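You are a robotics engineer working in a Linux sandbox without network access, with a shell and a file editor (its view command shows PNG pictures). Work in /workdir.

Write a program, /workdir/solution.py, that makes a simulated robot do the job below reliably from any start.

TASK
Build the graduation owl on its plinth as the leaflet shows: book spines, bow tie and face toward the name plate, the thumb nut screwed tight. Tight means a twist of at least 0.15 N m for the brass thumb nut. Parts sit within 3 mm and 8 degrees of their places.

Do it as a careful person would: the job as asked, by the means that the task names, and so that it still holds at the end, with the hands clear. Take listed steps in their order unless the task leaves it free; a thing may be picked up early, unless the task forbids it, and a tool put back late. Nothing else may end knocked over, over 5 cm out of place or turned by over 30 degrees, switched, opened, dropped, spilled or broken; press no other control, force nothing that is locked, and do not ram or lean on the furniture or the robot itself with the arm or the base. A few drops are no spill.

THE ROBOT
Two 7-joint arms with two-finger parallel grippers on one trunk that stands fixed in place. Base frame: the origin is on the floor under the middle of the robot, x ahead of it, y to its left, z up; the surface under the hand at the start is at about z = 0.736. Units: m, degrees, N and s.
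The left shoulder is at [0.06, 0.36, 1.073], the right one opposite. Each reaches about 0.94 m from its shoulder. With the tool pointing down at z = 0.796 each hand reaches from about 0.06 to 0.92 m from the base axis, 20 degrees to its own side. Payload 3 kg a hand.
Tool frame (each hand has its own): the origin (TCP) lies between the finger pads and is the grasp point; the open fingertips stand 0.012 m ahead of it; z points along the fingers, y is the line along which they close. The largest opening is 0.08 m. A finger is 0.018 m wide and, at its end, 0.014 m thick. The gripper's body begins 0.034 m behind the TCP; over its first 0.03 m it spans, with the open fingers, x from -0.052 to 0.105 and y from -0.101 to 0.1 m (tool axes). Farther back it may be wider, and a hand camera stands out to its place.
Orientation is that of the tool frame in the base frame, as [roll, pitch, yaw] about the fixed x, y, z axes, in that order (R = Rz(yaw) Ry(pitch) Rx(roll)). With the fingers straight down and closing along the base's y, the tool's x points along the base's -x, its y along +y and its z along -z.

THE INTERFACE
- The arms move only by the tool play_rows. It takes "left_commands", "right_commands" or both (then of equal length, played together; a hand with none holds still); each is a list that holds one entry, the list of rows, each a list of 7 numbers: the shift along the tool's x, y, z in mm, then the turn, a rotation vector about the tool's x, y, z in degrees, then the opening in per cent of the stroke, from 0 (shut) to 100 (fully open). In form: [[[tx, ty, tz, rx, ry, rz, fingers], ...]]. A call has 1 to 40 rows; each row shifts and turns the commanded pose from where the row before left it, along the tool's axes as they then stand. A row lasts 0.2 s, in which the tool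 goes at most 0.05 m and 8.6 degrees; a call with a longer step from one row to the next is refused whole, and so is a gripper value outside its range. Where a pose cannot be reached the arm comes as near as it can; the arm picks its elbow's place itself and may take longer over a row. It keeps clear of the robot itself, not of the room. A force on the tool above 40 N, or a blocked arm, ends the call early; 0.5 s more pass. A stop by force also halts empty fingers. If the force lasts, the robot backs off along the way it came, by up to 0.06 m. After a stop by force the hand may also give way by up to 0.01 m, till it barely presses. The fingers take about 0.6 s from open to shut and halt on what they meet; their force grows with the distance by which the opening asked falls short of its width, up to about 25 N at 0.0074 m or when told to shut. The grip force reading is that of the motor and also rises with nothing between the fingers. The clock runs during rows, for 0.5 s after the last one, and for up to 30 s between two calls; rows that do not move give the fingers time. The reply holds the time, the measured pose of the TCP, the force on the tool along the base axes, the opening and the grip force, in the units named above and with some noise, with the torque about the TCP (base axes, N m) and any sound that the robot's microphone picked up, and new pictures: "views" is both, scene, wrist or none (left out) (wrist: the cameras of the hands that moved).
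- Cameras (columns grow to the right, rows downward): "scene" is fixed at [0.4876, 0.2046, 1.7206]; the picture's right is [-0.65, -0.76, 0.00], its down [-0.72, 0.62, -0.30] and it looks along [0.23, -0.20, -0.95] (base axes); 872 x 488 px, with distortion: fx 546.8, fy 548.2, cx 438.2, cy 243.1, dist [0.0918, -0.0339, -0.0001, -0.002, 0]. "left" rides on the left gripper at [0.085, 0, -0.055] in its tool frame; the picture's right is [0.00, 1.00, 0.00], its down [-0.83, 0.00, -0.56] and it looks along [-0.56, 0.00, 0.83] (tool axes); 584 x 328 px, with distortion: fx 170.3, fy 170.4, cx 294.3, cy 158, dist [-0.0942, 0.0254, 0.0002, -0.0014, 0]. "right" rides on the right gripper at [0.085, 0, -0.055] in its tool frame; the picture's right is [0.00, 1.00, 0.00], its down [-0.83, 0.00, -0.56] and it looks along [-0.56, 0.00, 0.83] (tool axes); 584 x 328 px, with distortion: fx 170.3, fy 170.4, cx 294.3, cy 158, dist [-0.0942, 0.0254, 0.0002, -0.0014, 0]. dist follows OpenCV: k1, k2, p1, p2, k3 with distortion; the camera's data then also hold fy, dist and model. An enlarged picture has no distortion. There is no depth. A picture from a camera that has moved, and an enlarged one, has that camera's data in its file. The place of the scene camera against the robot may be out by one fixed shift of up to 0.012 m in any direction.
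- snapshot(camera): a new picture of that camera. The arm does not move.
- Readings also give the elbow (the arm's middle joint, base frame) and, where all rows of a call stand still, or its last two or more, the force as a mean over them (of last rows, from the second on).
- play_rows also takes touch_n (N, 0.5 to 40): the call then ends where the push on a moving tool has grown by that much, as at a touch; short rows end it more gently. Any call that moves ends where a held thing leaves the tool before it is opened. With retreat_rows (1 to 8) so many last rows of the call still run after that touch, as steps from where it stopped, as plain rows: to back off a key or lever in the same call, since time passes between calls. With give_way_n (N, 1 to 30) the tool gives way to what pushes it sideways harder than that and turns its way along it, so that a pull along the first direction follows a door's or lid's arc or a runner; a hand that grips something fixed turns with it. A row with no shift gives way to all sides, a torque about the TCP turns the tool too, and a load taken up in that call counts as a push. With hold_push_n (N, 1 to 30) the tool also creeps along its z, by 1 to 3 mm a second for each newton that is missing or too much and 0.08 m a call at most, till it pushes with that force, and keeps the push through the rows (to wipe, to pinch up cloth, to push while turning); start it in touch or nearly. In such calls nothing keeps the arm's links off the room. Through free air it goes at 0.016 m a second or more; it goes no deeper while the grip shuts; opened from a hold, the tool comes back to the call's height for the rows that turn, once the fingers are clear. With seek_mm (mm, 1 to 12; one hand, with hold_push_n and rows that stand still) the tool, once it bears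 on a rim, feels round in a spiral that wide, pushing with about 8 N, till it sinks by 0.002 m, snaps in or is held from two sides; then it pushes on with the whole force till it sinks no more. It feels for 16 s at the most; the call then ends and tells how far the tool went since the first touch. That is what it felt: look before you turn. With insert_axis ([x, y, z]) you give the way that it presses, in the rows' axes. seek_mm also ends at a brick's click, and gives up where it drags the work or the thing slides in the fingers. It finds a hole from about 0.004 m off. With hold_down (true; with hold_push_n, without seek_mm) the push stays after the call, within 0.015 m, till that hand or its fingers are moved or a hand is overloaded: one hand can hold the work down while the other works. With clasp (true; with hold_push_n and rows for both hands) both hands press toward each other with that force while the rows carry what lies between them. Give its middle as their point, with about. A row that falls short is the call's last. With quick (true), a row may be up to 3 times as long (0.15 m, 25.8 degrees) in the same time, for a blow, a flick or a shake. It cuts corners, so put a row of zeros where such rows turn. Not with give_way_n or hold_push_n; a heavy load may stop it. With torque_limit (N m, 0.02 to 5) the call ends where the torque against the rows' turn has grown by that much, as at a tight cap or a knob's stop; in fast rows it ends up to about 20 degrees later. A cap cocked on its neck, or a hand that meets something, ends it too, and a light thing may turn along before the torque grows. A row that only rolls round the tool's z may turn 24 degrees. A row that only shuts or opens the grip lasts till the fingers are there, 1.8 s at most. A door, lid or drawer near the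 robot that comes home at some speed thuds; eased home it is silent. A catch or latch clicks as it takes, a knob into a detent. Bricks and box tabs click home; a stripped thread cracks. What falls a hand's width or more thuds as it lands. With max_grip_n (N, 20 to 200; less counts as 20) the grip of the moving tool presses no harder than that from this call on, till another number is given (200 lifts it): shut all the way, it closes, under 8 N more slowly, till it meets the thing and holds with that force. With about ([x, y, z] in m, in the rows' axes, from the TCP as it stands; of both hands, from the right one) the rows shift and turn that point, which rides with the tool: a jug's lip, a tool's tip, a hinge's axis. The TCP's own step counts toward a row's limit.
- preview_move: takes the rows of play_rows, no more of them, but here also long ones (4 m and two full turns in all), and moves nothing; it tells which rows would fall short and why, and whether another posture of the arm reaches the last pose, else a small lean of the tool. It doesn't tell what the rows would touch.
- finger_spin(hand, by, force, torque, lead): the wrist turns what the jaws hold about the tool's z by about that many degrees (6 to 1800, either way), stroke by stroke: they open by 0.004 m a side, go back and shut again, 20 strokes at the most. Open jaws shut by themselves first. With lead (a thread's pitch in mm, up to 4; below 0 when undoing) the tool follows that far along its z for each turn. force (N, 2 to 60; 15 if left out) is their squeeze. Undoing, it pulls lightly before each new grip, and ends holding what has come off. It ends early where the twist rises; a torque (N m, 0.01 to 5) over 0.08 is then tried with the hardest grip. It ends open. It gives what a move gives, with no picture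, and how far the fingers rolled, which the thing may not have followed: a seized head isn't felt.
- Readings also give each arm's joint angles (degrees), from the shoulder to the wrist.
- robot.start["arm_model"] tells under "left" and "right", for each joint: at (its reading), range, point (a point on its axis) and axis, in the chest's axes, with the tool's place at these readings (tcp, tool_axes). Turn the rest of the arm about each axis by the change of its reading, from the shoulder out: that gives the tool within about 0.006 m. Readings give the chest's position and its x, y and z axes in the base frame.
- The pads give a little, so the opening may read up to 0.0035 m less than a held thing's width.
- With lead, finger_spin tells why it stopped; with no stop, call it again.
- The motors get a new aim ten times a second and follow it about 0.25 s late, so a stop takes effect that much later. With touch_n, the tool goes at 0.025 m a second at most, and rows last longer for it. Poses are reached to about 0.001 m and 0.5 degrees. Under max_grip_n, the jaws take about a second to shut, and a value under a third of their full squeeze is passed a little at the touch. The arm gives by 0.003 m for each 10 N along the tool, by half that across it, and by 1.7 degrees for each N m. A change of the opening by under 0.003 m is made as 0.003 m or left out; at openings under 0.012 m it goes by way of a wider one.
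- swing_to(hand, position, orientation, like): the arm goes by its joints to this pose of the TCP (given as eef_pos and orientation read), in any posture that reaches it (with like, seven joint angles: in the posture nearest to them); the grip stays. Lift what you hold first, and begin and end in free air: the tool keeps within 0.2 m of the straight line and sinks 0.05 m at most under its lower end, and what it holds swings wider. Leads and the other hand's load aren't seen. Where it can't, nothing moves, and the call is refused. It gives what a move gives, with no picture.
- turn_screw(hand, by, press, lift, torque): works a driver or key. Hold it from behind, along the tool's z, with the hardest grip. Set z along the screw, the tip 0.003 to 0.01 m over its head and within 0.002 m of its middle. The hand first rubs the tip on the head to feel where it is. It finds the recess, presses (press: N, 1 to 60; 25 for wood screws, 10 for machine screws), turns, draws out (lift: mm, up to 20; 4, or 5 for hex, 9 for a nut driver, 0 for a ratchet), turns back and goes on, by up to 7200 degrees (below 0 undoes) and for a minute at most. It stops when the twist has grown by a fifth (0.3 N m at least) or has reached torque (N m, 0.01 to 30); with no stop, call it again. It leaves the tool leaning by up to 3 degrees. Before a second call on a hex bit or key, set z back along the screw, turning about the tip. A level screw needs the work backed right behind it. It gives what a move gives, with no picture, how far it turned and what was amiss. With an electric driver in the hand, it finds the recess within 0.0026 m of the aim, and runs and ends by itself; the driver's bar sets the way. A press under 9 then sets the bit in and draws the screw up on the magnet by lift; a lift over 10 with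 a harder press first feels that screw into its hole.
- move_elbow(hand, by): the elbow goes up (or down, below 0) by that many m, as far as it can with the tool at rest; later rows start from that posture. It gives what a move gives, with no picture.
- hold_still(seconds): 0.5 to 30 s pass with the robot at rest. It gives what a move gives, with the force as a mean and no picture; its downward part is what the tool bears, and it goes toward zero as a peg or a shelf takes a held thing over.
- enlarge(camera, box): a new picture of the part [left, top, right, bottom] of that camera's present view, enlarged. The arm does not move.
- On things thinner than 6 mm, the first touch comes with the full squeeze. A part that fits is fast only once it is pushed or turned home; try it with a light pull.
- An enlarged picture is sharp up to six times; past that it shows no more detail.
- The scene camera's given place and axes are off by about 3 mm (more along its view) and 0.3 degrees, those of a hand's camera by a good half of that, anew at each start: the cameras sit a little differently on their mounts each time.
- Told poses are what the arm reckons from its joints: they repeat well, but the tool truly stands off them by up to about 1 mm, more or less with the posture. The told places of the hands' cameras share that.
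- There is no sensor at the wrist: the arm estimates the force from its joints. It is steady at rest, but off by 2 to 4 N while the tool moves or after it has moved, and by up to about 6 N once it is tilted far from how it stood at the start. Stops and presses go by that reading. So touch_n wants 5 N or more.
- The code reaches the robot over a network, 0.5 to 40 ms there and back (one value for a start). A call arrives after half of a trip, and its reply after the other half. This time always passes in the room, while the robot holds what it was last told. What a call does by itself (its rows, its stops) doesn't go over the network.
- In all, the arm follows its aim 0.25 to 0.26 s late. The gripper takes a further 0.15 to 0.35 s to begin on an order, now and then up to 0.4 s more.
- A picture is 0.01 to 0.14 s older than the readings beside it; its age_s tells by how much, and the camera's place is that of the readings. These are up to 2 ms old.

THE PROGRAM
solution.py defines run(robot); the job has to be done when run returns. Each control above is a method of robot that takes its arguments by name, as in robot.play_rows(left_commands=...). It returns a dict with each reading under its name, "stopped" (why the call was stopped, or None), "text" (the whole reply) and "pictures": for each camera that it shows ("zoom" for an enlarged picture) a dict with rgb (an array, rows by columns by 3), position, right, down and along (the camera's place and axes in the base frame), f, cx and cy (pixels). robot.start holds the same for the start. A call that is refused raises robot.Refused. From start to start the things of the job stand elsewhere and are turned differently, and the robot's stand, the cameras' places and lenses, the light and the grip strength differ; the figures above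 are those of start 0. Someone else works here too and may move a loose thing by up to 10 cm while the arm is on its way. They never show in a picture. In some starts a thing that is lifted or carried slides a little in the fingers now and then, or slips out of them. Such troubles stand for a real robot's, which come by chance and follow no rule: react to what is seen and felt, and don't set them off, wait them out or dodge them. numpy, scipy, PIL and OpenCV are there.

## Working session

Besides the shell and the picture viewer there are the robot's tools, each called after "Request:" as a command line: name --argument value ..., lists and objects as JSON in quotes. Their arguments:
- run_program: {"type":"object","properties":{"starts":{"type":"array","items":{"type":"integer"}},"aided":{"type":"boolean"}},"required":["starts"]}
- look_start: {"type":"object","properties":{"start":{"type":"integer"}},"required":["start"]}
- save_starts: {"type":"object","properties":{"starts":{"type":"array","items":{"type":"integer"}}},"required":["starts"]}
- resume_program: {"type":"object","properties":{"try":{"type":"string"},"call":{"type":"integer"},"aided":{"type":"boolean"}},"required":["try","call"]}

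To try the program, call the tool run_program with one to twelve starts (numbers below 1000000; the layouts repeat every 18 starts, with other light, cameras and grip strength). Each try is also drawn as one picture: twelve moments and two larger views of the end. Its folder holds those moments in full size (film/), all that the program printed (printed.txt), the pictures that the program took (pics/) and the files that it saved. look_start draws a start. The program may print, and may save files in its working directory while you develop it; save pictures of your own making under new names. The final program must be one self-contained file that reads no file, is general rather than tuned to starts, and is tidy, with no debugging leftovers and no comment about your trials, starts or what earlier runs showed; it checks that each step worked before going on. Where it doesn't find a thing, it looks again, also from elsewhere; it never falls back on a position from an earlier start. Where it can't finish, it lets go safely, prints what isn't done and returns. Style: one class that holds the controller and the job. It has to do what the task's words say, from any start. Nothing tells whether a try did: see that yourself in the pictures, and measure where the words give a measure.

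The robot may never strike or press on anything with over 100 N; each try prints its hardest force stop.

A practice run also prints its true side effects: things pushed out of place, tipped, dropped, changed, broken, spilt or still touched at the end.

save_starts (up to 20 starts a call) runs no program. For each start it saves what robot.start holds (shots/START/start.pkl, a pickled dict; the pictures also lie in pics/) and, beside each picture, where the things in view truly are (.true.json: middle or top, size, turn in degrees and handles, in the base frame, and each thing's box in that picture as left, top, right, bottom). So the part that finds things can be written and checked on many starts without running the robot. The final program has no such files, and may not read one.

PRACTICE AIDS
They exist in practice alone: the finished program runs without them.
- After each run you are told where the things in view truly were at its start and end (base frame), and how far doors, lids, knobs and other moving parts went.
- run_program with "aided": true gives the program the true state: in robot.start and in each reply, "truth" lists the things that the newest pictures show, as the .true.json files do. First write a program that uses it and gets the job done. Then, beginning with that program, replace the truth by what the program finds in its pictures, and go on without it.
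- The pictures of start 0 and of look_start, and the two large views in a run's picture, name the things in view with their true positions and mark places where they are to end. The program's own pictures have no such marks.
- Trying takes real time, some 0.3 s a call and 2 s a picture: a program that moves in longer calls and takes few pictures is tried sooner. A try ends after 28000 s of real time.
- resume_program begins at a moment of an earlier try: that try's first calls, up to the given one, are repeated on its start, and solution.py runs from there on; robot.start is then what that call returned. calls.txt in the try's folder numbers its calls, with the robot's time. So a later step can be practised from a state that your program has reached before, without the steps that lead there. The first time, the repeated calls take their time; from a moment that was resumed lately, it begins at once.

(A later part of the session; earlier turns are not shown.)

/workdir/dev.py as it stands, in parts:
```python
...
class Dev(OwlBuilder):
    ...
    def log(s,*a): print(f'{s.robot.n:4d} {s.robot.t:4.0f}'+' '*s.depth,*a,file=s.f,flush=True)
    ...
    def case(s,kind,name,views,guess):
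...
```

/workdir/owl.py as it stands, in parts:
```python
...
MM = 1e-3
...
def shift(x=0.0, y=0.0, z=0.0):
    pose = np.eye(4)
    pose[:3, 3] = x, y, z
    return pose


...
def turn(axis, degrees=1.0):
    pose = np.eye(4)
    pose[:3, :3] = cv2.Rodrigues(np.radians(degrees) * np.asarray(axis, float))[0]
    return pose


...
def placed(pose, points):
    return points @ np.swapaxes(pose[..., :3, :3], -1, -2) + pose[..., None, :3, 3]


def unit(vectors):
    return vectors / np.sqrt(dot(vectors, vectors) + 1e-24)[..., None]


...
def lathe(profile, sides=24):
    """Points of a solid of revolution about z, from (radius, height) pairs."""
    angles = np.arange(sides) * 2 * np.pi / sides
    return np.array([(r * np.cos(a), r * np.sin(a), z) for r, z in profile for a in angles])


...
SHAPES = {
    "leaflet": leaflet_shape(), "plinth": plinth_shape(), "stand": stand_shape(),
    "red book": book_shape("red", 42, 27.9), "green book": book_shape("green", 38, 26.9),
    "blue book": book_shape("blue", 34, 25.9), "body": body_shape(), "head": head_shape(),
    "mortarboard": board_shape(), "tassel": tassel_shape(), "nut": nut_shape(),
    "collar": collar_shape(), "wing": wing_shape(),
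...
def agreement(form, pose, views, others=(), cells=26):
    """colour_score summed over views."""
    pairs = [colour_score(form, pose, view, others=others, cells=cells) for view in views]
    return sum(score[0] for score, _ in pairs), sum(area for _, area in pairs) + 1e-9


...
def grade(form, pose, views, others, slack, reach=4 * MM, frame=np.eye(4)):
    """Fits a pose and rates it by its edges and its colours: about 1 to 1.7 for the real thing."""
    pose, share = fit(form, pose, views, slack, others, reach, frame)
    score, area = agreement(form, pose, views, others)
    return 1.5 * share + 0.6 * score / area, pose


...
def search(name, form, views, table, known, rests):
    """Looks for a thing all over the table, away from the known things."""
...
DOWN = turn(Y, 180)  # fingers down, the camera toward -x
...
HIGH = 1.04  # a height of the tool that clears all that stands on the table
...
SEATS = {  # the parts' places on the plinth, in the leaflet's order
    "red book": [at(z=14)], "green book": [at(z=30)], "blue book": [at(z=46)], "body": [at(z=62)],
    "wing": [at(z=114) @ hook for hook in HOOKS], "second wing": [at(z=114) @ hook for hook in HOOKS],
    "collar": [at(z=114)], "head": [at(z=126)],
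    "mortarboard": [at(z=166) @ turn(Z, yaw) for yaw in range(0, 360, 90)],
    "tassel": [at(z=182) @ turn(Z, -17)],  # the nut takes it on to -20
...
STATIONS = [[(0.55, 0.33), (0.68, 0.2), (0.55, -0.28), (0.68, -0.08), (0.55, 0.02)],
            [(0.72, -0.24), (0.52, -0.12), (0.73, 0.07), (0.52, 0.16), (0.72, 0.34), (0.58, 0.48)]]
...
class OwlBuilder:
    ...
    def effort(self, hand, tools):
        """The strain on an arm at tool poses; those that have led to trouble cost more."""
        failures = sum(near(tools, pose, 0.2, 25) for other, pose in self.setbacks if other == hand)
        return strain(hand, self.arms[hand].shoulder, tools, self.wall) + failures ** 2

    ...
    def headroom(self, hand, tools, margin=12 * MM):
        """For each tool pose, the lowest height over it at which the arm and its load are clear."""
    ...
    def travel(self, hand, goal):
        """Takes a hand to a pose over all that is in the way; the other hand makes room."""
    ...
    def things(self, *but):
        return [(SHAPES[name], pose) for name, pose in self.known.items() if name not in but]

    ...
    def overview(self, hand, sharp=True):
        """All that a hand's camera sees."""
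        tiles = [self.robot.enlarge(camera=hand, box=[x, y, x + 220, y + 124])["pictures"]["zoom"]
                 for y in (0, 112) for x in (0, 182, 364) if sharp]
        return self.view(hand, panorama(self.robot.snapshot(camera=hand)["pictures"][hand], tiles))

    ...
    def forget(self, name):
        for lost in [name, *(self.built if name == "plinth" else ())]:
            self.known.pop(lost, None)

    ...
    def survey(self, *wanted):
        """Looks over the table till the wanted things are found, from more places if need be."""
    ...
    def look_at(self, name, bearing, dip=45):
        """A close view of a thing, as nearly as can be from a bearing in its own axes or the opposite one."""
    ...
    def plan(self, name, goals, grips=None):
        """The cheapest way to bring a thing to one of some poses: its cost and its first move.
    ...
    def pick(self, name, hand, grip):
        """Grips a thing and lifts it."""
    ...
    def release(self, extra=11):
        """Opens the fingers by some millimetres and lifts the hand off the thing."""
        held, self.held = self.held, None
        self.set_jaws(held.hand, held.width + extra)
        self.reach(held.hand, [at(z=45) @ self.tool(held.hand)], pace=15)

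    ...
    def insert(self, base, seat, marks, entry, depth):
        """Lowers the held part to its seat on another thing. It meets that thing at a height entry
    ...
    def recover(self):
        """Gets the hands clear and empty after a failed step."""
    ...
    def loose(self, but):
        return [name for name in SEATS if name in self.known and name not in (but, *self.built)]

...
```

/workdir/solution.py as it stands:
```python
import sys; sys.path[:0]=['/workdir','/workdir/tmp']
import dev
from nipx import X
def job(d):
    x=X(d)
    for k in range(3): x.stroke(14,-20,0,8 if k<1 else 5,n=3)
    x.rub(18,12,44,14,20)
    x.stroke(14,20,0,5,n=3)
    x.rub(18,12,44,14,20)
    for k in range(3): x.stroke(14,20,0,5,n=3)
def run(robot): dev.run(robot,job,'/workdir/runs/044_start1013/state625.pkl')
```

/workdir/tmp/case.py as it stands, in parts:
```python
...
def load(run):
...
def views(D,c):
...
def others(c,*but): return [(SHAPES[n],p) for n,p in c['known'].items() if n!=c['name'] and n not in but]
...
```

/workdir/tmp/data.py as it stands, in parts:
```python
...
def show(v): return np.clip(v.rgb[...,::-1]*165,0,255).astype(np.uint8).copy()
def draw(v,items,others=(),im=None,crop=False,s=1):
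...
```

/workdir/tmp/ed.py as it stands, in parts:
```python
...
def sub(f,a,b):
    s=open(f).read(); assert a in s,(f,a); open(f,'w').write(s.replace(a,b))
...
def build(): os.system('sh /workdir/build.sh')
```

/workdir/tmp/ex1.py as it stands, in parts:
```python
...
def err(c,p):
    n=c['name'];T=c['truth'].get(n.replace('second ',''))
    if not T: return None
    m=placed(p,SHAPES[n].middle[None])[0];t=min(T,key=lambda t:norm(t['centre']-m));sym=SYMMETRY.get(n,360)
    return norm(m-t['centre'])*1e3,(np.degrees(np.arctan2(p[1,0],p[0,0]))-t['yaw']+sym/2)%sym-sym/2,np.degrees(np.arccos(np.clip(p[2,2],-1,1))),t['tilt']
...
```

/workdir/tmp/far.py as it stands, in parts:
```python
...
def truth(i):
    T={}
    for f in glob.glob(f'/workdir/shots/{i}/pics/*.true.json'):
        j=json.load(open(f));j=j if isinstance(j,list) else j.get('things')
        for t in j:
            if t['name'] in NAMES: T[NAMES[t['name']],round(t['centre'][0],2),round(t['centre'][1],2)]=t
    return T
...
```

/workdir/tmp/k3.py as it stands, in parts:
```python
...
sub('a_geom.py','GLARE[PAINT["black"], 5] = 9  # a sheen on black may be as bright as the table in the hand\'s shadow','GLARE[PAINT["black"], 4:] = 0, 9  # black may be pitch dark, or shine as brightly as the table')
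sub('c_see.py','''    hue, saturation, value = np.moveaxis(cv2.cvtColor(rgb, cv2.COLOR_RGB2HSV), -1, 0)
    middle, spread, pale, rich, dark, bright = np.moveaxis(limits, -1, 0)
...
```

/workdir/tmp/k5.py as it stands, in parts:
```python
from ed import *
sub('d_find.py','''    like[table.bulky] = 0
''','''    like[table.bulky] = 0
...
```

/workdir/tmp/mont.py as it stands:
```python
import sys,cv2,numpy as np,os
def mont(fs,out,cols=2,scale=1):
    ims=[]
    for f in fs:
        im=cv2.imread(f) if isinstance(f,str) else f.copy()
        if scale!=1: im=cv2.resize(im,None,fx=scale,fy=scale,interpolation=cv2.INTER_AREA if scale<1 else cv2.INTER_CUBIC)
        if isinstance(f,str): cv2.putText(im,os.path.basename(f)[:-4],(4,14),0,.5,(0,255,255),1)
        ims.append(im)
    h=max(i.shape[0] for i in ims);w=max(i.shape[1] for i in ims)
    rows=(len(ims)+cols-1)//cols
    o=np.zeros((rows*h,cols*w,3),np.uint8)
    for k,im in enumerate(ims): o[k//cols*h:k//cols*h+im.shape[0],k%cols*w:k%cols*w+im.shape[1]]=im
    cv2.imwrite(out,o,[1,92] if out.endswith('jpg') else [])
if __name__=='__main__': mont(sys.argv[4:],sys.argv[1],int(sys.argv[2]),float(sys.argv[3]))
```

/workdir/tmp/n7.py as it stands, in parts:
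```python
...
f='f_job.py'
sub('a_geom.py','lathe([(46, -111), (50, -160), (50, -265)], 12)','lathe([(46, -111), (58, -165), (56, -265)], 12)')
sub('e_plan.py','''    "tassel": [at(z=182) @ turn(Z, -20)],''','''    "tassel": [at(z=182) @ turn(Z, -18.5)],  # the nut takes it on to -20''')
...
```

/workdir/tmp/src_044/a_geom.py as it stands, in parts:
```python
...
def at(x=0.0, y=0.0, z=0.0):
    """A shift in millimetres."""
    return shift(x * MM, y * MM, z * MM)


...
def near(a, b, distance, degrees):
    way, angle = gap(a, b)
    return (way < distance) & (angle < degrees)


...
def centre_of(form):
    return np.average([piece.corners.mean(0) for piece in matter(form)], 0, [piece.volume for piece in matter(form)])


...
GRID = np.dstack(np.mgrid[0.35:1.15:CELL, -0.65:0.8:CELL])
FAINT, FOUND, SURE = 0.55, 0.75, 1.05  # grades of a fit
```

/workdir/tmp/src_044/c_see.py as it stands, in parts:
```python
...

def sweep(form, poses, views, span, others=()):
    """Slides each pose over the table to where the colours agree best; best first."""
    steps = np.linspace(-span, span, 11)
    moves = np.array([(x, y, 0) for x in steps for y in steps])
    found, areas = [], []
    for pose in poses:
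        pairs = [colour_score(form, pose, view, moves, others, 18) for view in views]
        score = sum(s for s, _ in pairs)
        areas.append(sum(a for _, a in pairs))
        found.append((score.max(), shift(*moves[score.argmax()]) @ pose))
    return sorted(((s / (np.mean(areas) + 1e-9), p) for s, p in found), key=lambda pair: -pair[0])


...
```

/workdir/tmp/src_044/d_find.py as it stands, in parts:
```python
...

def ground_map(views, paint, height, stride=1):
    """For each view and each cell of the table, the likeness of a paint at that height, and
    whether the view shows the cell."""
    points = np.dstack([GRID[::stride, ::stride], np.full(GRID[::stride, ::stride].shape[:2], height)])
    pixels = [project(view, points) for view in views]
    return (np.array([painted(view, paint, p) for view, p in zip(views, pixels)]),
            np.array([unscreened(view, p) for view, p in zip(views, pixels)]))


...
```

View /workdir/tmp/m.jpg

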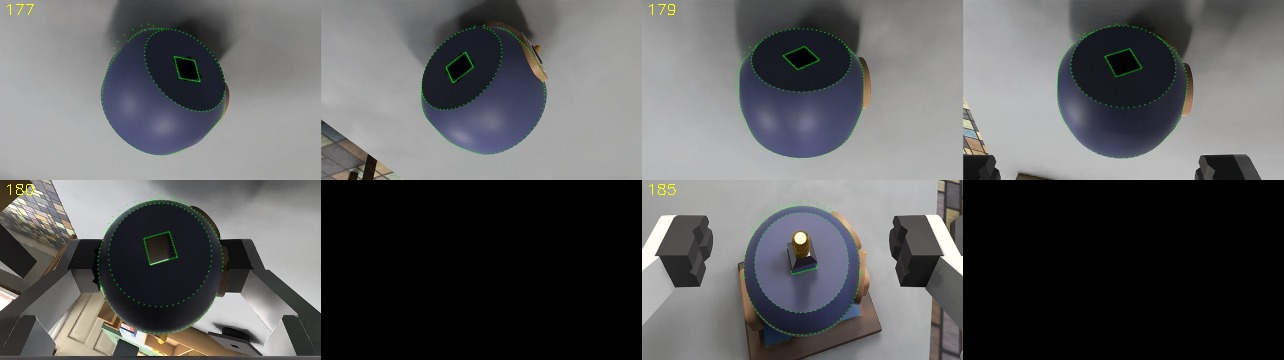

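```bash
cd /workdir/tmp && export OMP_NUM_THREADS=1; cat > q2.py <<'E'
from ex1 import *
D=load('044_start1016')
for k in (156,172,177,179,185):
    c=D['by'][k];V=views(D,c);n=c['name'];form=SHAPES[n];o=others(c);P=c['known'][n]
    print(k,np.array(err(c,P)))
    for flip in (0,1):
        for a in (0,90,180,270):
            p=P@turn(Z,a)@(at(z=20)@turn(Y,180*flip)@at(z=-20))
            s0=agreement(form,p,V,o,70)[0]/MM**2
            q,p1=grade(form,p,V,o,(4,4,4,8,8,20),4*MM,p)
            print(f'  {flip} {a} {s0:.0f} -> {agreement(form,p1,V,o,70)[0]/MM**2:.0f} q{q:.2f}',np.array(err(c,p1)))
E
python3 q2.py
```

```text
156 [  3.6 128.7   2.6 163. ]
  0 0 3532 -> 3570 q0.80 [  3.6 131.7   4.3 163. ]
  0 90 3605 -> 3556 q0.75 [   1.3 -151.2    4.6  163. ]
  0 180 2642 -> 2796 q0.66 [  4.4 -51.4   5.1 163. ]
  0 270 1646 -> 1739 q0.55 [  5.   38.    4.8 163. ]
  1 0 3508 -> 3670 q0.78 [  3.2 -47.5 175.9 163. ]
  1 90 3638 -> 3651 q0.78 [  1.2  38.3 175.7 163. ]
  1 180 2746 -> 3034 q0.69 [  4.1 124.9 174.9 163. ]
  1 270 1877 -> 2156 q0.57 [   4.6 -136.1  175.3  163. ]
172 [  2.1  -0.9 180.  178. ]
  0 0 4606 -> 4647 q1.35 [  2.5  -0.9 179.6 178. ]
  0 90 3966 -> 4002 q1.22 [  4.2 -91.2 179.6 178. ]
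  0 180 2554 -> 2662 q1.11 [  5.9 177.9 179.4 178. ]
  0 270 3791 -> 3862 q1.26 [  4.9  89.1 179.5 178. ]
  1 0 4536 -> 4587 q1.25 [  2.9 179.8   2.4 178. ]
  1 90 3862 -> 3907 q1.13 [  4.5  90.    2.1 178. ]
  1 180 2233 -> 2228 q0.98 [  6.2  -1.5   2.1 178. ]
  1 270 3655 -> 3727 q1.12 [  5.1 -92.5   2.1 178. ]
177 [ 3.1 14.  82.  81. ]
  0 0 4488 -> 4505 q1.42 [ 3.8 17.1 81.7 81. ]
  0 90 3434 -> 3114 q1.15 [  5.7 179.6  81.5  81. ]
  0 180 2478 -> 2818 q1.17 [   4.3 -162.7   81.3   81. ]
  0 270 4429 -> 4787 q1.51 [ 0.9 -1.  81.7 81. ]
  1 0 4303 -> 4464 q1.28 [   3.7 -162.3  101.    81. ]
  1 90 3412 -> 3318 q1.03 [  5.6  -5.9 101.2  81. ]
  1 180 2494 -> 2985 q1.01 [  4.5  19.3 101.4  81. ]
  1 270 4196 -> 4585 q1.31 [  0.9 174.3 101.1  81. ]
179 [ 3.8 17.4 81.7 81. ]
  0 0 4913 -> 4908 q1.50 [ 3.8 17.4 81.7 81. ]
  0 90 3710 -> 3695 q1.31 [   6.8 -179.5   81.9   81. ]
  0 180 3045 -> 3073 q1.23 [   5.6 -162.3   81.7   81. ]
  0 270 5123 -> 5122 q1.59 [ 1.5  0.3 81.7 81. ]
  1 0 4879 -> 4848 q1.39 [   4.3 -160.8  100.9   81. ]
  1 90 3809 -> 3800 q1.16 [  7.3  -3.2 100.7  81. ]
  1 180 3218 -> 3333 q1.04 [  6.1  19.7 100.9  81. ]
  1 270 4900 -> 4890 q1.40 [  2.5 178.5 101.1  81. ]
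185 [ 4.6 90.   0.6  0. ]
  0 0 2217 -> 2230 q1.50 [ 4.5 87.9  0.6  0. ]
  0 90 2216 -> 2213 q1.59 [   6.4 -178.2    0.6    0. ]
  0 180 1999 -> 1994 q1.58 [  4.5 -90.1   1.1   0. ]
  0 270 2372 -> 2374 q1.74 [1.2 0.2 0.4 0. ]
  1 0 2239 -> 1876 q1.21 [  8.8 -89.9 174.    0. ]
  1 90 2200 -> 1845 q1.25 [ 10.3  -2.  175.1   0. ]
  1 180 1999 -> 1774 q1.23 [  8.9  87.9 175.4   0. ]
  1 270 2309 -> 2142 q1.18 [   4.9 -179.3  176.4    0. ]
```

```bash
cd /workdir && cat > tmp/sl.py <<'E'
import glob,re,os
for d in sorted(glob.glob('/workdir/runs/0[2-9]*')):
    if not os.path.exists(d+'/log.txt'): continue
    L=open(d+'/log.txt').read().split('\n');inj=-9
    for i,l in enumerate(L):
        if 'INJECT' in l: inj=i
        m=re.search(r"RAISED.*the ([a-z ]*) has slipped out",l)
        if m and i-inj>3:
            n=m[1];st=[x.split(':')[0] for x in re.findall(r"'([a-z_]+:\d+)'",l)]
            g=[x for x in L[:i] if ' measure '+n in x or ' grasp ' in x][-1].split()
            f=[x for x in L[i:] if 'identify' in x][:1];k=L.index(f[0]) if f else 0
            e=re.search(re.escape(n[:4])+r'\[[^]]*\]',L[k+1]) if f else None
            print(d[14:],l.split()[0],n,'dt',int(l.split()[1])-int(g[1]),'/'.join(st[-5:-2]),e[0] if e else 'MISSING')
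E
python3 tmp/sl.py
```

```text
026_start1 494 collar dt 3 insert/sight/travel coll[-1.8 -0.7 -0.1 y0 T90]
031_start1 156 green book dt 5 put_down/hover/travel gree[-1.7 -0.9 0.2 y-0 T0]
031_start2 76 red book dt 3  red [-0.0 -1.5 0.4 y-0 T0]
032_start39 353 body dt 4 insert/sight/travel body[-0.3 -1.1 -0.4 y0 T180]
032_start45 605 blue book dt 3 insert/sight/travel MISSING
034_start1001 291 body dt 2 insert/sight/travel body[-1.5 -0.0 -0.2 y-0 T180]
034_start1001 620 second wing dt 2 set_aside/travel seco[-0.9 -0.0 -0.1 y125 T90]
034_start1001 675 second wing dt 9 put_down/hover/travel seco[-1.3 -0.0 -0.1 y146 T90]
034_start1003 82 red book dt 3 insert/sight/travel red [-1.6 -1.2 0.2 y-0 T0]
034_start1004 430 wing dt 2 insert/sight/travel wing[-0.5 -1.1 -0.6 y43 T90]
034_start1004 752 second wing dt 19 insert/sight/travel seco[-1.9 -0.9 -0.1 y0 T4]
034_start1005 190 blue book dt 2 insert/sight/travel MISSING
036_start1007 318 plinth dt 3 put_down/hover/travel plin[-1.1 0.3 0.5 y0 T0]
036_start1007 723 nut dt 8 fish_out/pick nut[-1.8 -0.4 0.4 y-0 T0]
037_start1024 151 green book dt 3 insert/sight/travel gree[-2.1 0.0 -0.1 y-0 T0]
037_start1024 262 body dt 6 insert/sight/travel body[-1.3 -0.5 -0.6 y1 T180]
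037_start1024 510 body dt 3 put_down/hover/travel body[-1.3 0.1 -0.2 y-180 T94]
037_start1024 627 body dt 7 fish_out/pick body[-1.2 -0.4 -0.6 y-1 T180]
037_start1024 847 body dt 8 add/bring/pick body[-1.6 0.3 0.7 y-1 T94]
037_start1024 906 body dt 4 insert/sight/travel MISSING
044_start1013 189 body dt 4 insert/sight/travel body[-1.8 -1.3 0.9 y-0 T94]
044_start1013 312 body dt 8  body[-2.2 -1.5 1.1 y1 T0]
044_start1016 2115 second wing dt 7  seco[-0.3 0.4 -0.7 y12 T90]
044_start1042 67 red book dt 3 insert/sight/travel red [2.3 -1.2 -2.9 y179 T180]
```

```bash
cd /workdir/tmp && cat > q3.py <<'E'
from case import *
for r,n in (('032_start45','blue book'),('034_start1005','blue book'),('037_start1024','body')):
    D=pickle.load(open(f'/workdir/runs/{r}/cases.pkl','rb'));last=None
    for c in D['cases']:
        t=c['truth'][n][0];s=(np.round(t['centre'],2).tolist(),t['tilt'])
        if s!=last and c['kind']=='survey': print(r,c['k'],t['centre'],t['tilt'],'z',round(c['z'],3),'plinth',c['truth']['plinth'][0]['centre'][:2]);last=s
E
python3 q3.py; cd ../runs; python3 ../tmp/mont.py ../tmp/m.jpg 3 0.5 $(ls 032_start45/film/* | tail -1) $(ls 034_start1005/film/* | tail -1) $(ls 037_start1024/film/* | tail -1)
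```

```text
032_start45 1 [0.582, 0.283, 0.746] 0 z 0.735 plinth [0.8, 0.178]
032_start45 50 [0.852, 0.095, 0.746] 180 z 0.738 plinth [0.801, 0.178]
032_start45 65 [0.584, -0.032, 0.749] 175 z 0.738 plinth [0.666, 0.255]
032_start45 69 [0.652, 0.076, 0.782] 68 z 0.738 plinth [0.666, 0.255]
034_start1005 1 [0.819, 0.184, 0.748] 0 z 0.741 plinth [0.753, 0.026]
034_start1005 21 [0.839, 0.239, 0.748] 0 z 0.741 plinth [0.754, 0.026]
034_start1005 30 [0.49, 0.106, 0.008] 180 z 0.741 plinth [0.754, 0.026]
037_start1024 1 [0.917, 0.347, 0.772] 0 z 0.746 plinth [0.797, 0.07]
037_start1024 37 [0.794, 0.265, 0.772] 180 z 0.745 plinth [0.795, 0.071]
037_start1024 42 [0.676, 0.161, 0.772] 94 z 0.745 plinth [0.795, 0.071]
037_start1024 50 [0.673, 0.243, 0.772] 180 z 0.745 plinth [0.795, 0.071]
037_start1024 55 [0.688, 0.144, 0.773] 94 z 0.745 plinth [0.795, 0.071]
037_start1024 59 [0.736, 0.139, 0.773] 94 z 0.745 plinth [0.795, 0.071]
037_start1024 62 [0.672, 0.228, 0.772] 180 z 0.745 plinth [0.796, 0.07]
037_start1024 71 [0.666, 0.166, 0.773] 94 z 0.745 plinth [0.796, 0.07]
037_start1024 85 [0.37, -0.819, 0.033] 94 z 0.745 plinth [0.796, 0.07]
```

View /workdir/tmp/m.jpg

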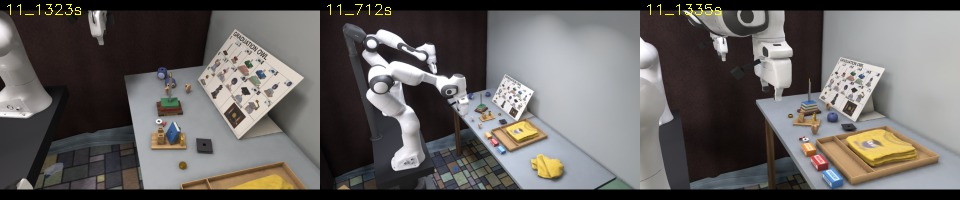

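```bash
cd /workdir && cat > tmp/collect.py <<'E'
import sys; sys.path.insert(0,'/workdir')
import dev
from dev import *
def job(s):
    s.survey(*SEATS);rng=s.rng;names=list(SEATS);rng.shuffle(names);fallen=[];new=[]
    def look():
        views=[]
        for x,y in STATIONS[0]:
            hand="left" if y>0.05 else "right"
            if np.isfinite(s.effort(hand,shift(x,y,HIGH)@DOWN)):
                s.arms[hand].jaws=80;s.travel(hand,shift(x,y,HIGH)@DOWN);views.append(s.overview(hand))
        for n,spot in new:
            T=s.robot.truth[n.replace('second ','')];t=min(T,key=lambda t:norm(t['centre'][:2]-spot))
            s.log('LANDED',n,t['centre'],t['tilt'],round((t['centre'][2]-s.table.z)*1e3))
            if t['centre'][2]<.7: continue
            s.known[n]=shift(*t['centre']-SHAPES[n].middle);s.case('lost',n,views,None)
            with suppress(Exception): s.case('near',n,s.look_at(n,30)+s.look_at(n,-30),None)
            s.clutter=np.vstack([s.clutter,placed(shift(*t['centre']),lathe([(r,max(t['size'])*500) for r in(5,12,20,27)])*MM)])
            s.forget(n)
        new.clear()
    for n in names:
        try:
            for _ in range(2):
                if not s.held:
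                    m=s.plan(n,[s.known[n]]);s.pick(n,m.hand,m.grip)
            o=rng.choice(['plinth']*4+['stand']*4+[k for k in s.loose(n)][:3])
            spot=s.known[o][:2,3]+unit(rng.normal(0,1,2))*(rng.uniform(.04,.065) if o=='plinth' else rng.uniform(0,.035));spot[0]=max(spot[0],.6)
            tool=s.tool(m.hand);tool[:2,3]+=spot-placed(s.known[n],SHAPES[n].middle[None])[0,:2];tool=tool@turn(rng.normal(0,6,3))
            tool[2,3]=s.headroom(m.hand,[tool])[0]+rng.uniform(0,.04)
            with suppress(RuntimeError): s.travel(m.hand,tool)
            s.log('DROP',n,'on',o)
            if s.held: s.release(25)
            new.append((n,s.tool(m.hand)[:2,3]));s.forget(n)
        except Exception as e:
            s.log('EXC',n,repr(e))
            with suppress(Exception): s.recover()
        if len(new)==3: look()
    look()
def run(robot): dev.run(robot,job)
E
cp tmp/collect.py solution.py; python3 -c "
import pickle;D=pickle.load(open('runs/044_start1042/cases.pkl','rb'));print(D['cases'][0]['truth']['body'])"
```

```text
[{'name': 'owl body', 'centre': [0.962, 0.292, 0.765], 'size': [0.055, 0.055, 0.052], 'yaw': -100.0, 'tilt': 0, 'foot_top_z': [0.739, 0.791]}]
```

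Request:
run_program --starts '[4014,4017,4021,4023]' --aided true

```text
start 4014: the program ran to its end; ended at 445 s after 342 calls; force stops 0; side effects: ow book red on the floor; ow body on the floor; ow wing2 on the floor; picture: runs/058_start4014/film.png
truly, at the start (base frame, m): owl plinth middle [0.622, 0.128, 0.842], turned -21.0 degrees; red wooden book middle [0.65, 0.334, 0.752], turned -7.0 degrees; green wooden book middle [0.62, 0.43, 0.752], turned 68.0 degrees; blue wooden book middle [0.794, 0.216, 0.752], turned 156.0 degrees; owl body middle [0.749, 0.319, 0.77], turned 13.0 degrees; owl wing middle [0.836, -0.153, 0.767], turned 24.0 degrees; owl wing middle [0.809, -0.086, 0.767], turned -113.0 degrees; bow tie collar middle [0.615, -0.148, 0.75], turned -14.0 degrees; owl head middle [0.813, 0.086, 0.764], turned -18.0 degrees; mortarboard middle [0.845, -0.052, 0.752], turned -77.0 degrees; gold tassel middle [0.661, -0.033, 0.78], turned -113.0 degrees; brass thumb nut middle [0.734, 0.11, 0.751], turned -4.0 degrees; crayon box middle [0.578, -0.231, 0.757], turned -97.0 degrees; raisin box middle [0.571, -0.326, 0.757], turned -94.0 degrees; wing stand middle [0.629, -0.019, 0.773], turned -113.0 degrees; sticker box middle [0.564, -0.421, 0.757], turned -91.0 degrees
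truly, at the end (base frame, m): owl plinth middle [0.622, 0.129, 0.842], turned -21.0 degrees; red wooden book middle [0.265, 0.149, 0.012], turned -66.0 degrees; green wooden book middle [0.616, 0.065, 0.765], turned 69.0 degrees; blue wooden book middle [0.648, -0.053, 0.762], turned 130.0 degrees; owl body middle [0.275, 0.408, 0.03], turned 160.0 degrees; owl wing middle [0.836, -0.153, 0.767], turned 24.0 degrees; owl wing middle [0.283, 0.303, 0.014], turned -89.0 degrees; bow tie collar middle [0.615, -0.148, 0.75], turned -14.0 degrees; owl head middle [0.632, -0.034, 0.79], turned -38.0 degrees; mortarboard middle [0.845, -0.052, 0.752], turned -77.0 degrees; gold tassel middle [0.681, -0.222, 0.777], turned -6.0 degrees; brass thumb nut middle [0.784, 0.032, 0.751], turned -4.0 degrees; wing stand middle [0.626, -0.017, 0.773], turned -113.0 degrees; crayon box middle [0.577, -0.231, 0.757], turned -97.0 degrees; raisin box middle [0.571, -0.326, 0.757], turned -94.0 degrees; owl leaflet middle [1.025, 0.118, 0.877], turned -94.0 degrees

start 4017: the program ran to its end; ended at 416 s after 296 calls; force stops 0; side effects: ow wing2 on the floor; picture: runs/058_start4017/film.png
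truly, at the start (base frame, m): owl plinth middle [0.798, 0.076, 0.84], turned -137.0 degrees; red wooden book middle [0.566, 0.146, 0.749], turned 162.0 degrees; green wooden book middle [0.612, 0.325, 0.749], turned 8.0 degrees; blue wooden book middle [0.688, 0.214, 0.749], turned -164.0 degrees; owl body middle [0.813, 0.243, 0.767], turned 137.0 degrees; owl wing middle [0.558, -0.056, 0.749], turned -78.0 degrees; owl wing middle [0.533, -0.157, 0.765], turned 30.0 degrees; bow tie collar middle [0.577, 0.027, 0.747], turned -171.0 degrees; owl head middle [0.672, 0.117, 0.761], turned -174.0 degrees; mortarboard middle [0.777, -0.091, 0.749], turned -20.0 degrees; gold tassel middle [0.688, -0.086, 0.777], turned -78.0 degrees; brass thumb nut middle [0.555, -0.11, 0.749], turned -78.0 degrees; wing stand middle [0.654, -0.093, 0.77], turned -78.0 degrees; crayon box middle [0.584, -0.342, 0.754], turned -90.0 degrees; raisin box middle [0.588, -0.436, 0.754], turned -87.0 degrees
truly, at the end (base frame, m): owl plinth middle [0.798, 0.076, 0.84], turned -137.0 degrees; red wooden book middle [0.566, 0.146, 0.749], turned 162.0 degrees; green wooden book middle [0.564, -0.011, 0.749], turned -27.0 degrees; blue wooden book middle [0.597, 0.126, 0.765], turned -162.0 degrees; owl body middle [0.861, -0.255, 0.769], turned -37.0 degrees; owl wing middle [0.522, -0.055, 0.75], turned 125.0 degrees; bow tie collar middle [0.579, 0.035, 0.747], turned -172.0 degrees; owl head middle [0.772, -0.1, 0.761], turned -154.0 degrees; mortarboard middle [0.851, -0.148, 0.749], turned 5.0 degrees; gold tassel middle [0.855, 0.083, 0.756], turned 167.0 degrees; brass thumb nut middle [0.516, 0.063, 0.753], turned -58.0 degrees; wing stand middle [0.653, -0.094, 0.77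], turned -80.0 degrees; crayon box middle [0.584, -0.342, 0.754], turned -90.0 degrees; raisin box middle [0.588, -0.436, 0.754], turned -87.0 degrees

start 4021: the program ran to its end; ended at 400 s after 336 calls; force stops 0; side effects: ow head was dropped, not set down; ow button was dropped, not set down; ow body was dropped, not set down; picture: runs/058_start4021/film.png
truly, at the start (base frame, m): owl plinth middle [0.787, 0.098, 0.834], turned -81.0 degrees; red wooden book middle [0.583, 0.225, 0.744], turned -3.0 degrees; green wooden book middle [0.617, 0.383, 0.744], turned 69.0 degrees; blue wooden book middle [0.623, 0.112, 0.744], turned -72.0 degrees; owl body middle [0.807, 0.403, 0.762], turned -129.0 degrees; owl wing middle [0.678, 0.195, 0.759], turned 84.0 degrees; owl wing middle [0.689, 0.147, 0.759], turned -49.0 degrees; bow tie collar middle [0.621, -0.177, 0.742], turned 37.0 degrees; owl head middle [0.789, 0.256, 0.756], turned 43.0 degrees; mortarboard middle [0.787, -0.137, 0.744], turned 35.0 degrees; gold tassel middle [0.739, -0.023, 0.772], turned -79.0 degrees; brass thumb nut middle [0.562, -0.06, 0.744], turned -22.0 degrees; crayon box middle [0.618, -0.26, 0.749], turned -86.0 degrees; raisin box middle [0.629, -0.355, 0.749], turned -83.0 degrees; wing stand middle [0.704, -0.029, 0.765], turned -79.0 degrees; sticker box middle [0.64, -0.449, 0.749], turned -80.0 degrees
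truly, at the end (base frame, m):

start 4023: the program ran to its end; ended at 429 s after 354 calls; force stops 0; side effects: ow head on the floor; ow body was dropped, not set down; ow button was dropped, not set down; ow head was dropped, not set down; picture: runs/058_start4023/film.png
truly, at the start (base frame, m): owl plinth middle [0.8, 0.178, 0.832], turned -136.0 degrees; red wooden book middle [0.554, 0.433, 0.742], turned 12.0 degrees; green wooden book middle [0.713, 0.283, 0.742], turned -176.0 degrees; blue wooden book middle [0.582, 0.283, 0.742], turned -82.0 degrees; owl body middle [0.666, 0.517, 0.76], turned -21.0 degrees; owl wing middle [0.669, 0.356, 0.757], turned 24.0 degrees; owl wing middle [0.774, 0.37, 0.757], turned -49.0 degrees; bow tie collar middle [0.616, 0.169, 0.74], turned 61.0 degrees; owl head middle [0.697, 0.432, 0.754], turned -3.0 degrees; mortarboard middle [0.763, 0.032, 0.742], turned 169.0 degrees; gold tassel middle [0.669, 0.067, 0.77], turned -96.0 degrees; brass thumb nut middle [0.669, -0.037, 0.742], turned -47.0 degrees; wing stand middle [0.635, 0.072, 0.763], turned -96.0 degrees; crayon box middle [0.601, -0.157, 0.747], turned -86.0 degrees; raisin box middle [0.612, -0.251, 0.747], turned -83.0 degrees
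truly, at the end (base frame, m): owl plinth middle [0.802, 0.177, 0.832], turned -136.0 degrees; red wooden book middle [0.768, 0.243, 0.751], turned 44.0 degrees; green wooden book middle [0.712, 0.284, 0.742], turned -173.0 degrees; blue wooden book middle [0.564, 0.353, 0.742], turned -82.0 degrees; owl body middle [0.646, 0.059, 0.77], turned -26.0 degrees; owl wing middle [0.708, 0.001, 0.744], turned -116.0 degrees; owl wing middle [0.695, 0.418, 0.741], turned 34.0 degrees; bow tie collar middle [0.613, 0.012, 0.74], turned 9.0 degrees; mortarboard middle [0.764, 0.372, 0.742], turned 149.0 degrees; gold tassel middle [0.839, 0.305, 0.75], turned -97.0 degrees; brass thumb nut middle [0.642, -0.219, 0.742], turned -61.0 degrees; wing stand middle [0.636, 0.074, 0.763], turned -96.0 degrees; crayon box middle [0.601, -0.157, 0.747], turned -86.0 degrees; raisin box middle [0.612, -0.251, 0.747], turned -83.0 degrees; gift tray middle [0.839, -0.224, 0.749], turned -83.0 degrees; folded yellow t-shirt middle [0.88, -0.216, 0.769], turned -82.0 degrees
```

```bash
cd /workdir/tmp && grep -h "LANDED\|EXC" ../runs/058*/log.txt | cut -c11-110 | sed 's/LANDED //' | tr '\n' ';'; cat > q4.py <<'E'
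from case import *
ims=[]
for d in sorted(glob.glob('/workdir/runs/058*')):
    D=load(d.split('/')[-1])
    for c in D['cases']:
        if c['kind']=='near':
            v=views(D,c)[0];im=show(v)[:,90:-90].copy();cv2.putText(im,f"{d[-2:]}:{c['k']}",(5,320),0,1.2,(0,0,255),3);ims.append(im)
mont(ims,'m.jpg',8,.45)
E
python3 q4.py
```

```text
tassel [0.681, -0.222, 0.777] 152 33;blue book [0.649, -0.029, 0.791] 51 47;nut [0.784, 0.032, 0.751] 0 7;EXC collar RuntimeError('the stand is not where it was');head [0.632, -0.034, 0.79] 0 46;body [0.275, 0.408, 0.03] 0 -714;second wing [0.836, -0.153, 0.767] 0 23;EXC wing AttributeError("'types.SimpleNamespace' object has no attribute 'hand'");EXC mortarboard AttributeError("'types.SimpleNamespace' object has no attribute 'hand'");green book [0.616, 0.065, 0.765] 4 21;red book [0.265, 0.149, 0.012] 0 -732;EXC tassel RuntimeError('the right hand did not get there (out of reach)');blue book [0.597, 0.126, 0.765] 0 23;wing [0.558, -0.056, 0.749] 67 7;body [0.79, -0.184, 0.769] 94 27;EXC nut RuntimeError('the right hand did not get there (out of reach)');EXC second wing AttributeError("'types.SimpleNamespace' object has no attribute 'hand'");EXC mortarboard RuntimeError('the mortarboard is not where it was');EXC red book RuntimeError('the red book is not where it was');EXC collar RuntimeError('the second wing is not where it was');head [0.772, -0.1, 0.761] 0 19;green book [0.564, -0.011, 0.749] 0 7;EXC collar RuntimeError('the tassel is not where it was');nut [0.643, -0.219, 1.061] 20 326;blue book [0.623, 0.112, 0.744] 0 9;body [0.807, 0.403, 0.762] 0 27;EXC mortarboard RuntimeError('the mortarboard is not where it was');EXC head RuntimeError('the left hand did not get there (out of reach)');EXC tassel RuntimeError('the left hand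 did not get there (out of reach)');red book [0.583, 0.225, 0.744] 0 9;green book [0.617, 0.383, 0.744] 0 9;second wing [0.689, 0.147, 0.759] 0 24;EXC wing RuntimeError('the left hand did not get there (out of reach)');EXC green book RuntimeError("the left hand did not get there (stopped in row 2 (left hand): the forc;tassel [0.839, 0.305, 0.75] 180 17;red book [0.768, 0.243, 0.751] 19 18;wing [0.708, 0.001, 0.744] 90 11;head [0.791, 0.688, 0.014] 180 -719;nut [0.642, -0.219, 0.742] 0 9;body [0.646, 0.059, 0.77] 0 37;EXC blue book RuntimeError('the blue book is not where it was');EXC second wing RuntimeError('the second wing is not where it was');mortarboard [0.764, 0.372, 0.742] 0 9;collar [0.613, 0.012, 0.74] 0 7;
```

View /workdir/tmp/m.jpg

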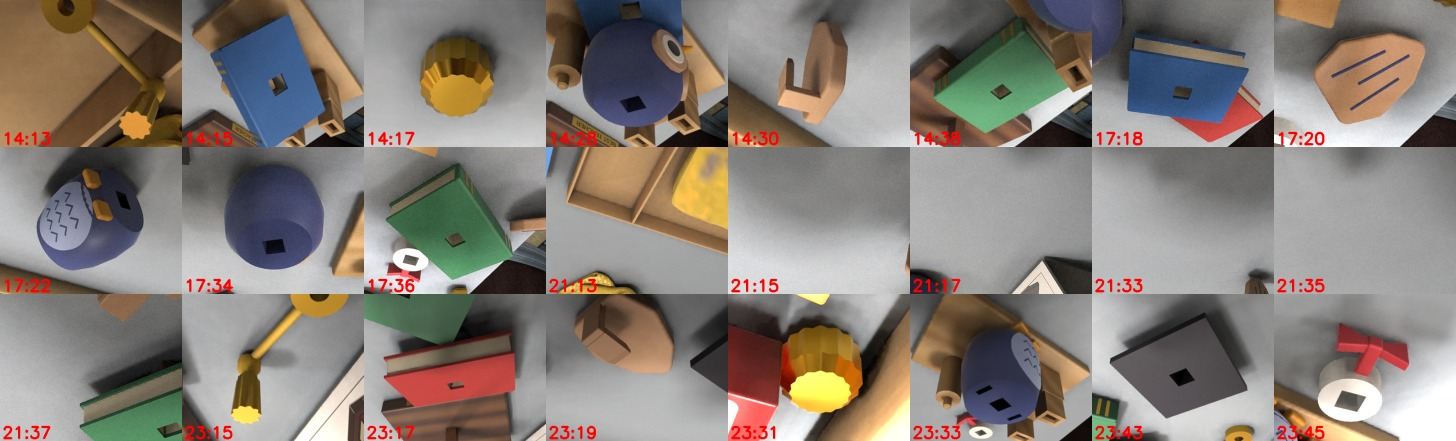

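```bash
cd /workdir && grep -v "plan \|measure\|grasp" runs/058_start4021/log.txt | cut -c1-210 | sed -n 4,26p; grep "FAILED" runs/058_start40{14,17,23}/log.txt | cut -c20-230
```

```text
  50   28  identify 19s z0.7361 wall0.55 doubt [] missing [] #1 q1.40
  50   28     leaf plin[-0.3 0.1 0.6 y0 T0] stan[0.2 0.1 0.1 y0 T0] red [-1.2 -0.2 0.2 y-0 T0] gree[-0.6 0.1 0.2 y0 T0] blue[0.1 -0.2 0.2 y0 T0] body[-1.9 0.3 0.2 y1 T0] head[-1.2 0.0 0.2 y4 T0] mort[-1.4 -0.5 
  55   52  examine red book #2 q1.61 (581.8,225.2,735.5 y-3.1 t0.0) err[-1.2 0.2 -0.5 y-0 T0]
  67   72 UNWIND right
  69   76 DROP nut on green book
  70   78 !! play_rows ['heard: thud'] 
  84  102 DROP blue book on stand
  90  114 EXC collar RuntimeError('the tassel is not where it was')
  90  114 RECOVER
 104  143 DROP body on plinth
 105  144 !! play_rows ['heard: thud'] 
 147  166 LANDED nut [0.643, -0.219, 1.061] 20 326
 151  176 LANDED blue book [0.623, 0.112, 0.744] 0 9
 156  188 LANDED body [0.807, 0.403, 0.762] 0 27
 160  199 !! move_elbow ['left hand out of reach, approached as far as the arm can: row 1'] [11.9, 43.3, -13.2, 90.0, -17.4, 38.4, 75.8]
 168  211 EXC mortarboard RuntimeError('the mortarboard is not where it was')
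 168  211 RECOVER
 181  233 DROP red book on plinth
 182  234 !! play_rows ['heard: thud'] 
 195  255 !! play_rows ['left hand out of reach, approached as far as the arm can: row 20 (row 20: the arm is stretched; short by 0.014 m and 1.0 degrees)'] 
 195  255 follow FAILED left (781.2,70.2,970.6 y136.4 t173.7) aim (781.0,41.3,887.6 y136.4 t172.6) [16.3, 67.3, 18.2, 26.3, -13.9, 93.2, -19.1] [-1.8, 1.7, 0.4]
 195  255 DROP head on plinth
 196  256 !! play_rows ['heard: thud'] 
log.txt:  76  108 follow FAILED right (799.0,31.2,944.9 y-76.5 t161.8) aim (811.2,39.8,945.1 y-76.9 t160.3) [28.3, 71.4, 11.3, 26.1, -27.6, 75.3, -68.5] [-0.7, -1.7, -1.2]
log.txt:  78  110 follow FAILED right (797.0,30.1,967.0 y-76.5 t161.8) aim (799.1,30.9,989.9 y-76.5 t161.8) [28.7, 71.0, 11.5, 23.5, -27.5, 78.0, -69.4] [0.6, -2.0, -0.7]
log.txt:  79  111  follow FAILED right (795.1,29.2,985.7 y-76.5 t161.8) aim (797.0,30.1,1017.0 y-76.5 t161.8) [29.1, 68.5, 9.1, 25.3, -25.0, 78.5, -69.9] [-0.7, -1.1, -2.4]
log.txt:  80  113  follow FAILED right (794.5,28.3,996.3 y-76.5 t161.8) aim (795.1,29.2,1070.0 y-76.5 t161.8) [29.1, 66.9, 8.8, 26.7, -24.6, 78.6, -69.9] [-0.7, -1.2, -1.2]
log.txt: 196  282 follow FAILED right (764.6,20.2,996.1 y-138.7 t171.7) aim (780.6,29.2,996.0 y-138.7 t171.1) [20.3, 66.9, 22.9, 25.7, -12.8, 87.6, -11.8] [1.0, -2.2, 1.2]
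log.txt: 198  284 follow FAILED right (762.5,18.8,1006.6 y-138.7 t171.7) aim (764.6,20.1,1041.2 y-138.7 t171.7) [20.3, 66.4, 23.1, 25.0, -12.9, 88.8, -11.7] [-0.7, -1.4, 2.6]
log.txt: 199  286  follow FAILED right (760.9,18.6,1016.6 y-138.7 t171.7) aim (762.5,18.8,1070.0 y-138.7 t171.7) [20.2, 63.5, 20.7, 28.7, -10.3, 87.8, -11.7] [0.0, -2.0, 2.4]
log.txt:  89  110 follow FAILED left (710.5,284.0,763.7 y-175.9 t179.8) aim (710.5,284.1,747.9 y-175.7 t180.0) [24.3, 47.0, -18.8, 99.8, 23.1, 37.2, -3.4] [-1.0, -0.3, 0.5]
```

```bash
cd /workdir/tmp && export OMP_NUM_THREADS=1; cp -r ../src src_058; cat > n12.py <<'E'
from ed import *
sub('c_see.py','''def sweep(form, poses, views, span, others=()):
    """Slides each pose over the table to where the colours agree best; best first."""
    steps = np.linspace(-span, span, 11)
    moves = np.array([(x, y, 0) for x in steps for y in steps])
''','''def sweep(form, poses, views, span, others=(), aloft=False):
    """Slides each pose over the table, and if aloft up and down, to where the colours agree best; best first."""
    steps = np.linspace(-span, span, 5 if aloft else 11)
    moves = np.array(list(itertools.product(steps, steps, steps if aloft else [0])))
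''')
sub('d_find.py','''def ground_map(''','''def tumble(name, pose, views, others, count):
    """The best fit of a part near a pose, and its grade, if it may lie any way up, and on or against other
    things. So many attitudes are tried, and the best of them are varied by less and less."""
    form, dice = SHAPES[name], np.random.default_rng(0)
    centre = shift(*centre_of(form))

    def varied(pose, turns):
        return [pose] + [pose @ centre @ turn(axis) @ inv(centre) for axis in turns]

    poses = varied(pose, Rotation.from_quat(dice.normal(size=(count, 4))).as_rotvec(degrees=True))
    for span, keep in ((12, 12), (6, 8), (3, 5), (2, 4)):
        best = []
        for _, pose in sweep(form, poses, views, span * MM, others, aloft=True):
            best += [pose] * (len(best) < keep and not any(near(pose, other, 1, 20) for other in best))
        poses = [pose for parent in best for pose in varied(parent, dice.normal(0, span + 2, (10, 3)))]
    return max((grade(form, pose, views, others, LOOSE) for pose in best), key=lambda pair: pair[0])


def unmask(name, pose, views, others):
    """The best fit, and its grade, among a pose of a fallen part and the turns and flips that look much like it."""
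    form, centre = SHAPES[name], at(z=SHAPES[name].solids[0].corners[:, 2].mean() / MM)
    twins = [pose @ turn(Z, yaw) @ centre @ turn(Y, flip) @ inv(centre)
             for yaw in range(0, 360, 90 if name in LOOK_ALIKE else 360) for flip in (0, 180)]
    return max((grade(form, twin, views, others, LOOSE) for twin in twins), key=lambda pair: pair[0])


def ground_map(''')
sub('a_geom.py','''FAINT, FOUND, SURE''','''LOOSE = 6, 6, 6, 15, 15, 15  # mm and degrees by which a rough guess at a fallen part may be off
FAINT, FOUND, SURE''')
build()
E
python3 n12.py; cd ../tmp; cat > q5.py <<'E'
from ex1 import *
ims=[]
for d in ('058_start4014','058_start4017','058_start4023','044_start1016'):
    D=load(d)
    for c in D['cases']:
        if c['kind']=='near' or d[1]=='4' and c['k']==156:
            V=views(D,c);n=c['name'];o=others(c);t=time.time();g=at(4,-5,6)@c['known'][n]
            q,p=tumble(n,g,V,o,300);t1=time.time()-t;q2,p2=unmask(n,p,V,o)
            print(d[-2:],c['k'],n,f'{q:.2f}',np.array(err(c,p)),f'{q2:.2f}',np.array(err(c,p2)),f'{t1:.0f}s')
            im=draw(V[0],[(SHAPES[n],p2)],o)[:,90:-90].copy();cv2.putText(im,f"{d[-2:]}:{c['k']}",(5,320),0,1.2,(0,0,255),3);ims.append(im)
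mont(ims,'m.jpg',7,.5)
E
python3 q5.py
```

```text
14 13 tassel 1.25 [  1.3   0.4 152.5 152. ] 1.25 [  1.3   0.4 152.5 152. ] 3s
14 15 blue book 1.57 [  1.3 179.6 129.3  51. ] 1.56 [  1.3 179.6 129.3  51. ] 3s
14 17 nut 1.15 [ 2.1 -2.5 46.   0. ] 1.15 [ 2.  -4.9 43.2  0. ] 3s
14 28 head 1.01 [0.8 0.3 0.2 0. ] 1.01 [0.8 0.3 0.2 0. ] 4s
14 30 second wing 0.49 [ 10.5 179.7  98.2   0. ] 0.48 [  10.4 -175.7  103.9    0. ] 2s
14 38 green book 1.49 [1.6 0.  4.3 4. ] 1.49 [1.6 0.  4.3 4. ] 3s
17 18 blue book 1.56 [1.3 0.3 0.7 0. ] 1.55 [1.3 0.4 0.7 0. ] 3s
17 20 wing 0.91 [  3.3 -21.5  61.4  67. ] 1.37 [ 1.4  0.4 67.  67. ] 3s
17 22 body 1.49 [ 1.7  1.1 93.2 94. ] 1.49 [ 1.7  1.2 93.2 94. ] 4s
17 34 head 1.21 [ 0.7 -0.1  0.4  0. ] 1.21 [ 0.7 -0.1  0.4  0. ] 4s
17 36 green book 1.63 [ 1.  -0.3  0.3  0. ] 1.63 [ 1.  -0.2  0.3  0. ] 3s
23 15 tassel 1.49 [  2.5   1.2 178.9 180. ] 1.49 [  2.5   1.2 179.  180. ] 3s
23 17 red book 1.50 [  3.  179.5 161.6  19. ] 1.50 [  3.  179.5 161.6  19. ] 3s
23 19 wing 1.34 [ 2.5 63.9 90.7 90. ] 1.33 [ 2.5 60.9 90.7 90. ] 3s
23 31 nut 0.70 [ 3.  -5.1 70.5  0. ] 0.69 [ 3.2  6.7 75.   0. ] 3s
23 33 body 1.34 [0.9 0.2 0.1 0. ] 1.34 [0.9 0.2 0.2 0. ] 4s
23 43 mortarboard 0.73 [ 7.6  8.  22.4  0. ] 0.67 [ 7.9  9.6 26.8  0. ] 3s
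23 45 collar 1.51 [   0.6 -179.7  179.5    0. ] 1.51 [   0.6 -179.7  179.5    0. ] 3s
16 156 head 1.12 [  0.9 179.   17.  163. ] 1.19 [  0.7  -1.3 163.  163. ] 4s
```

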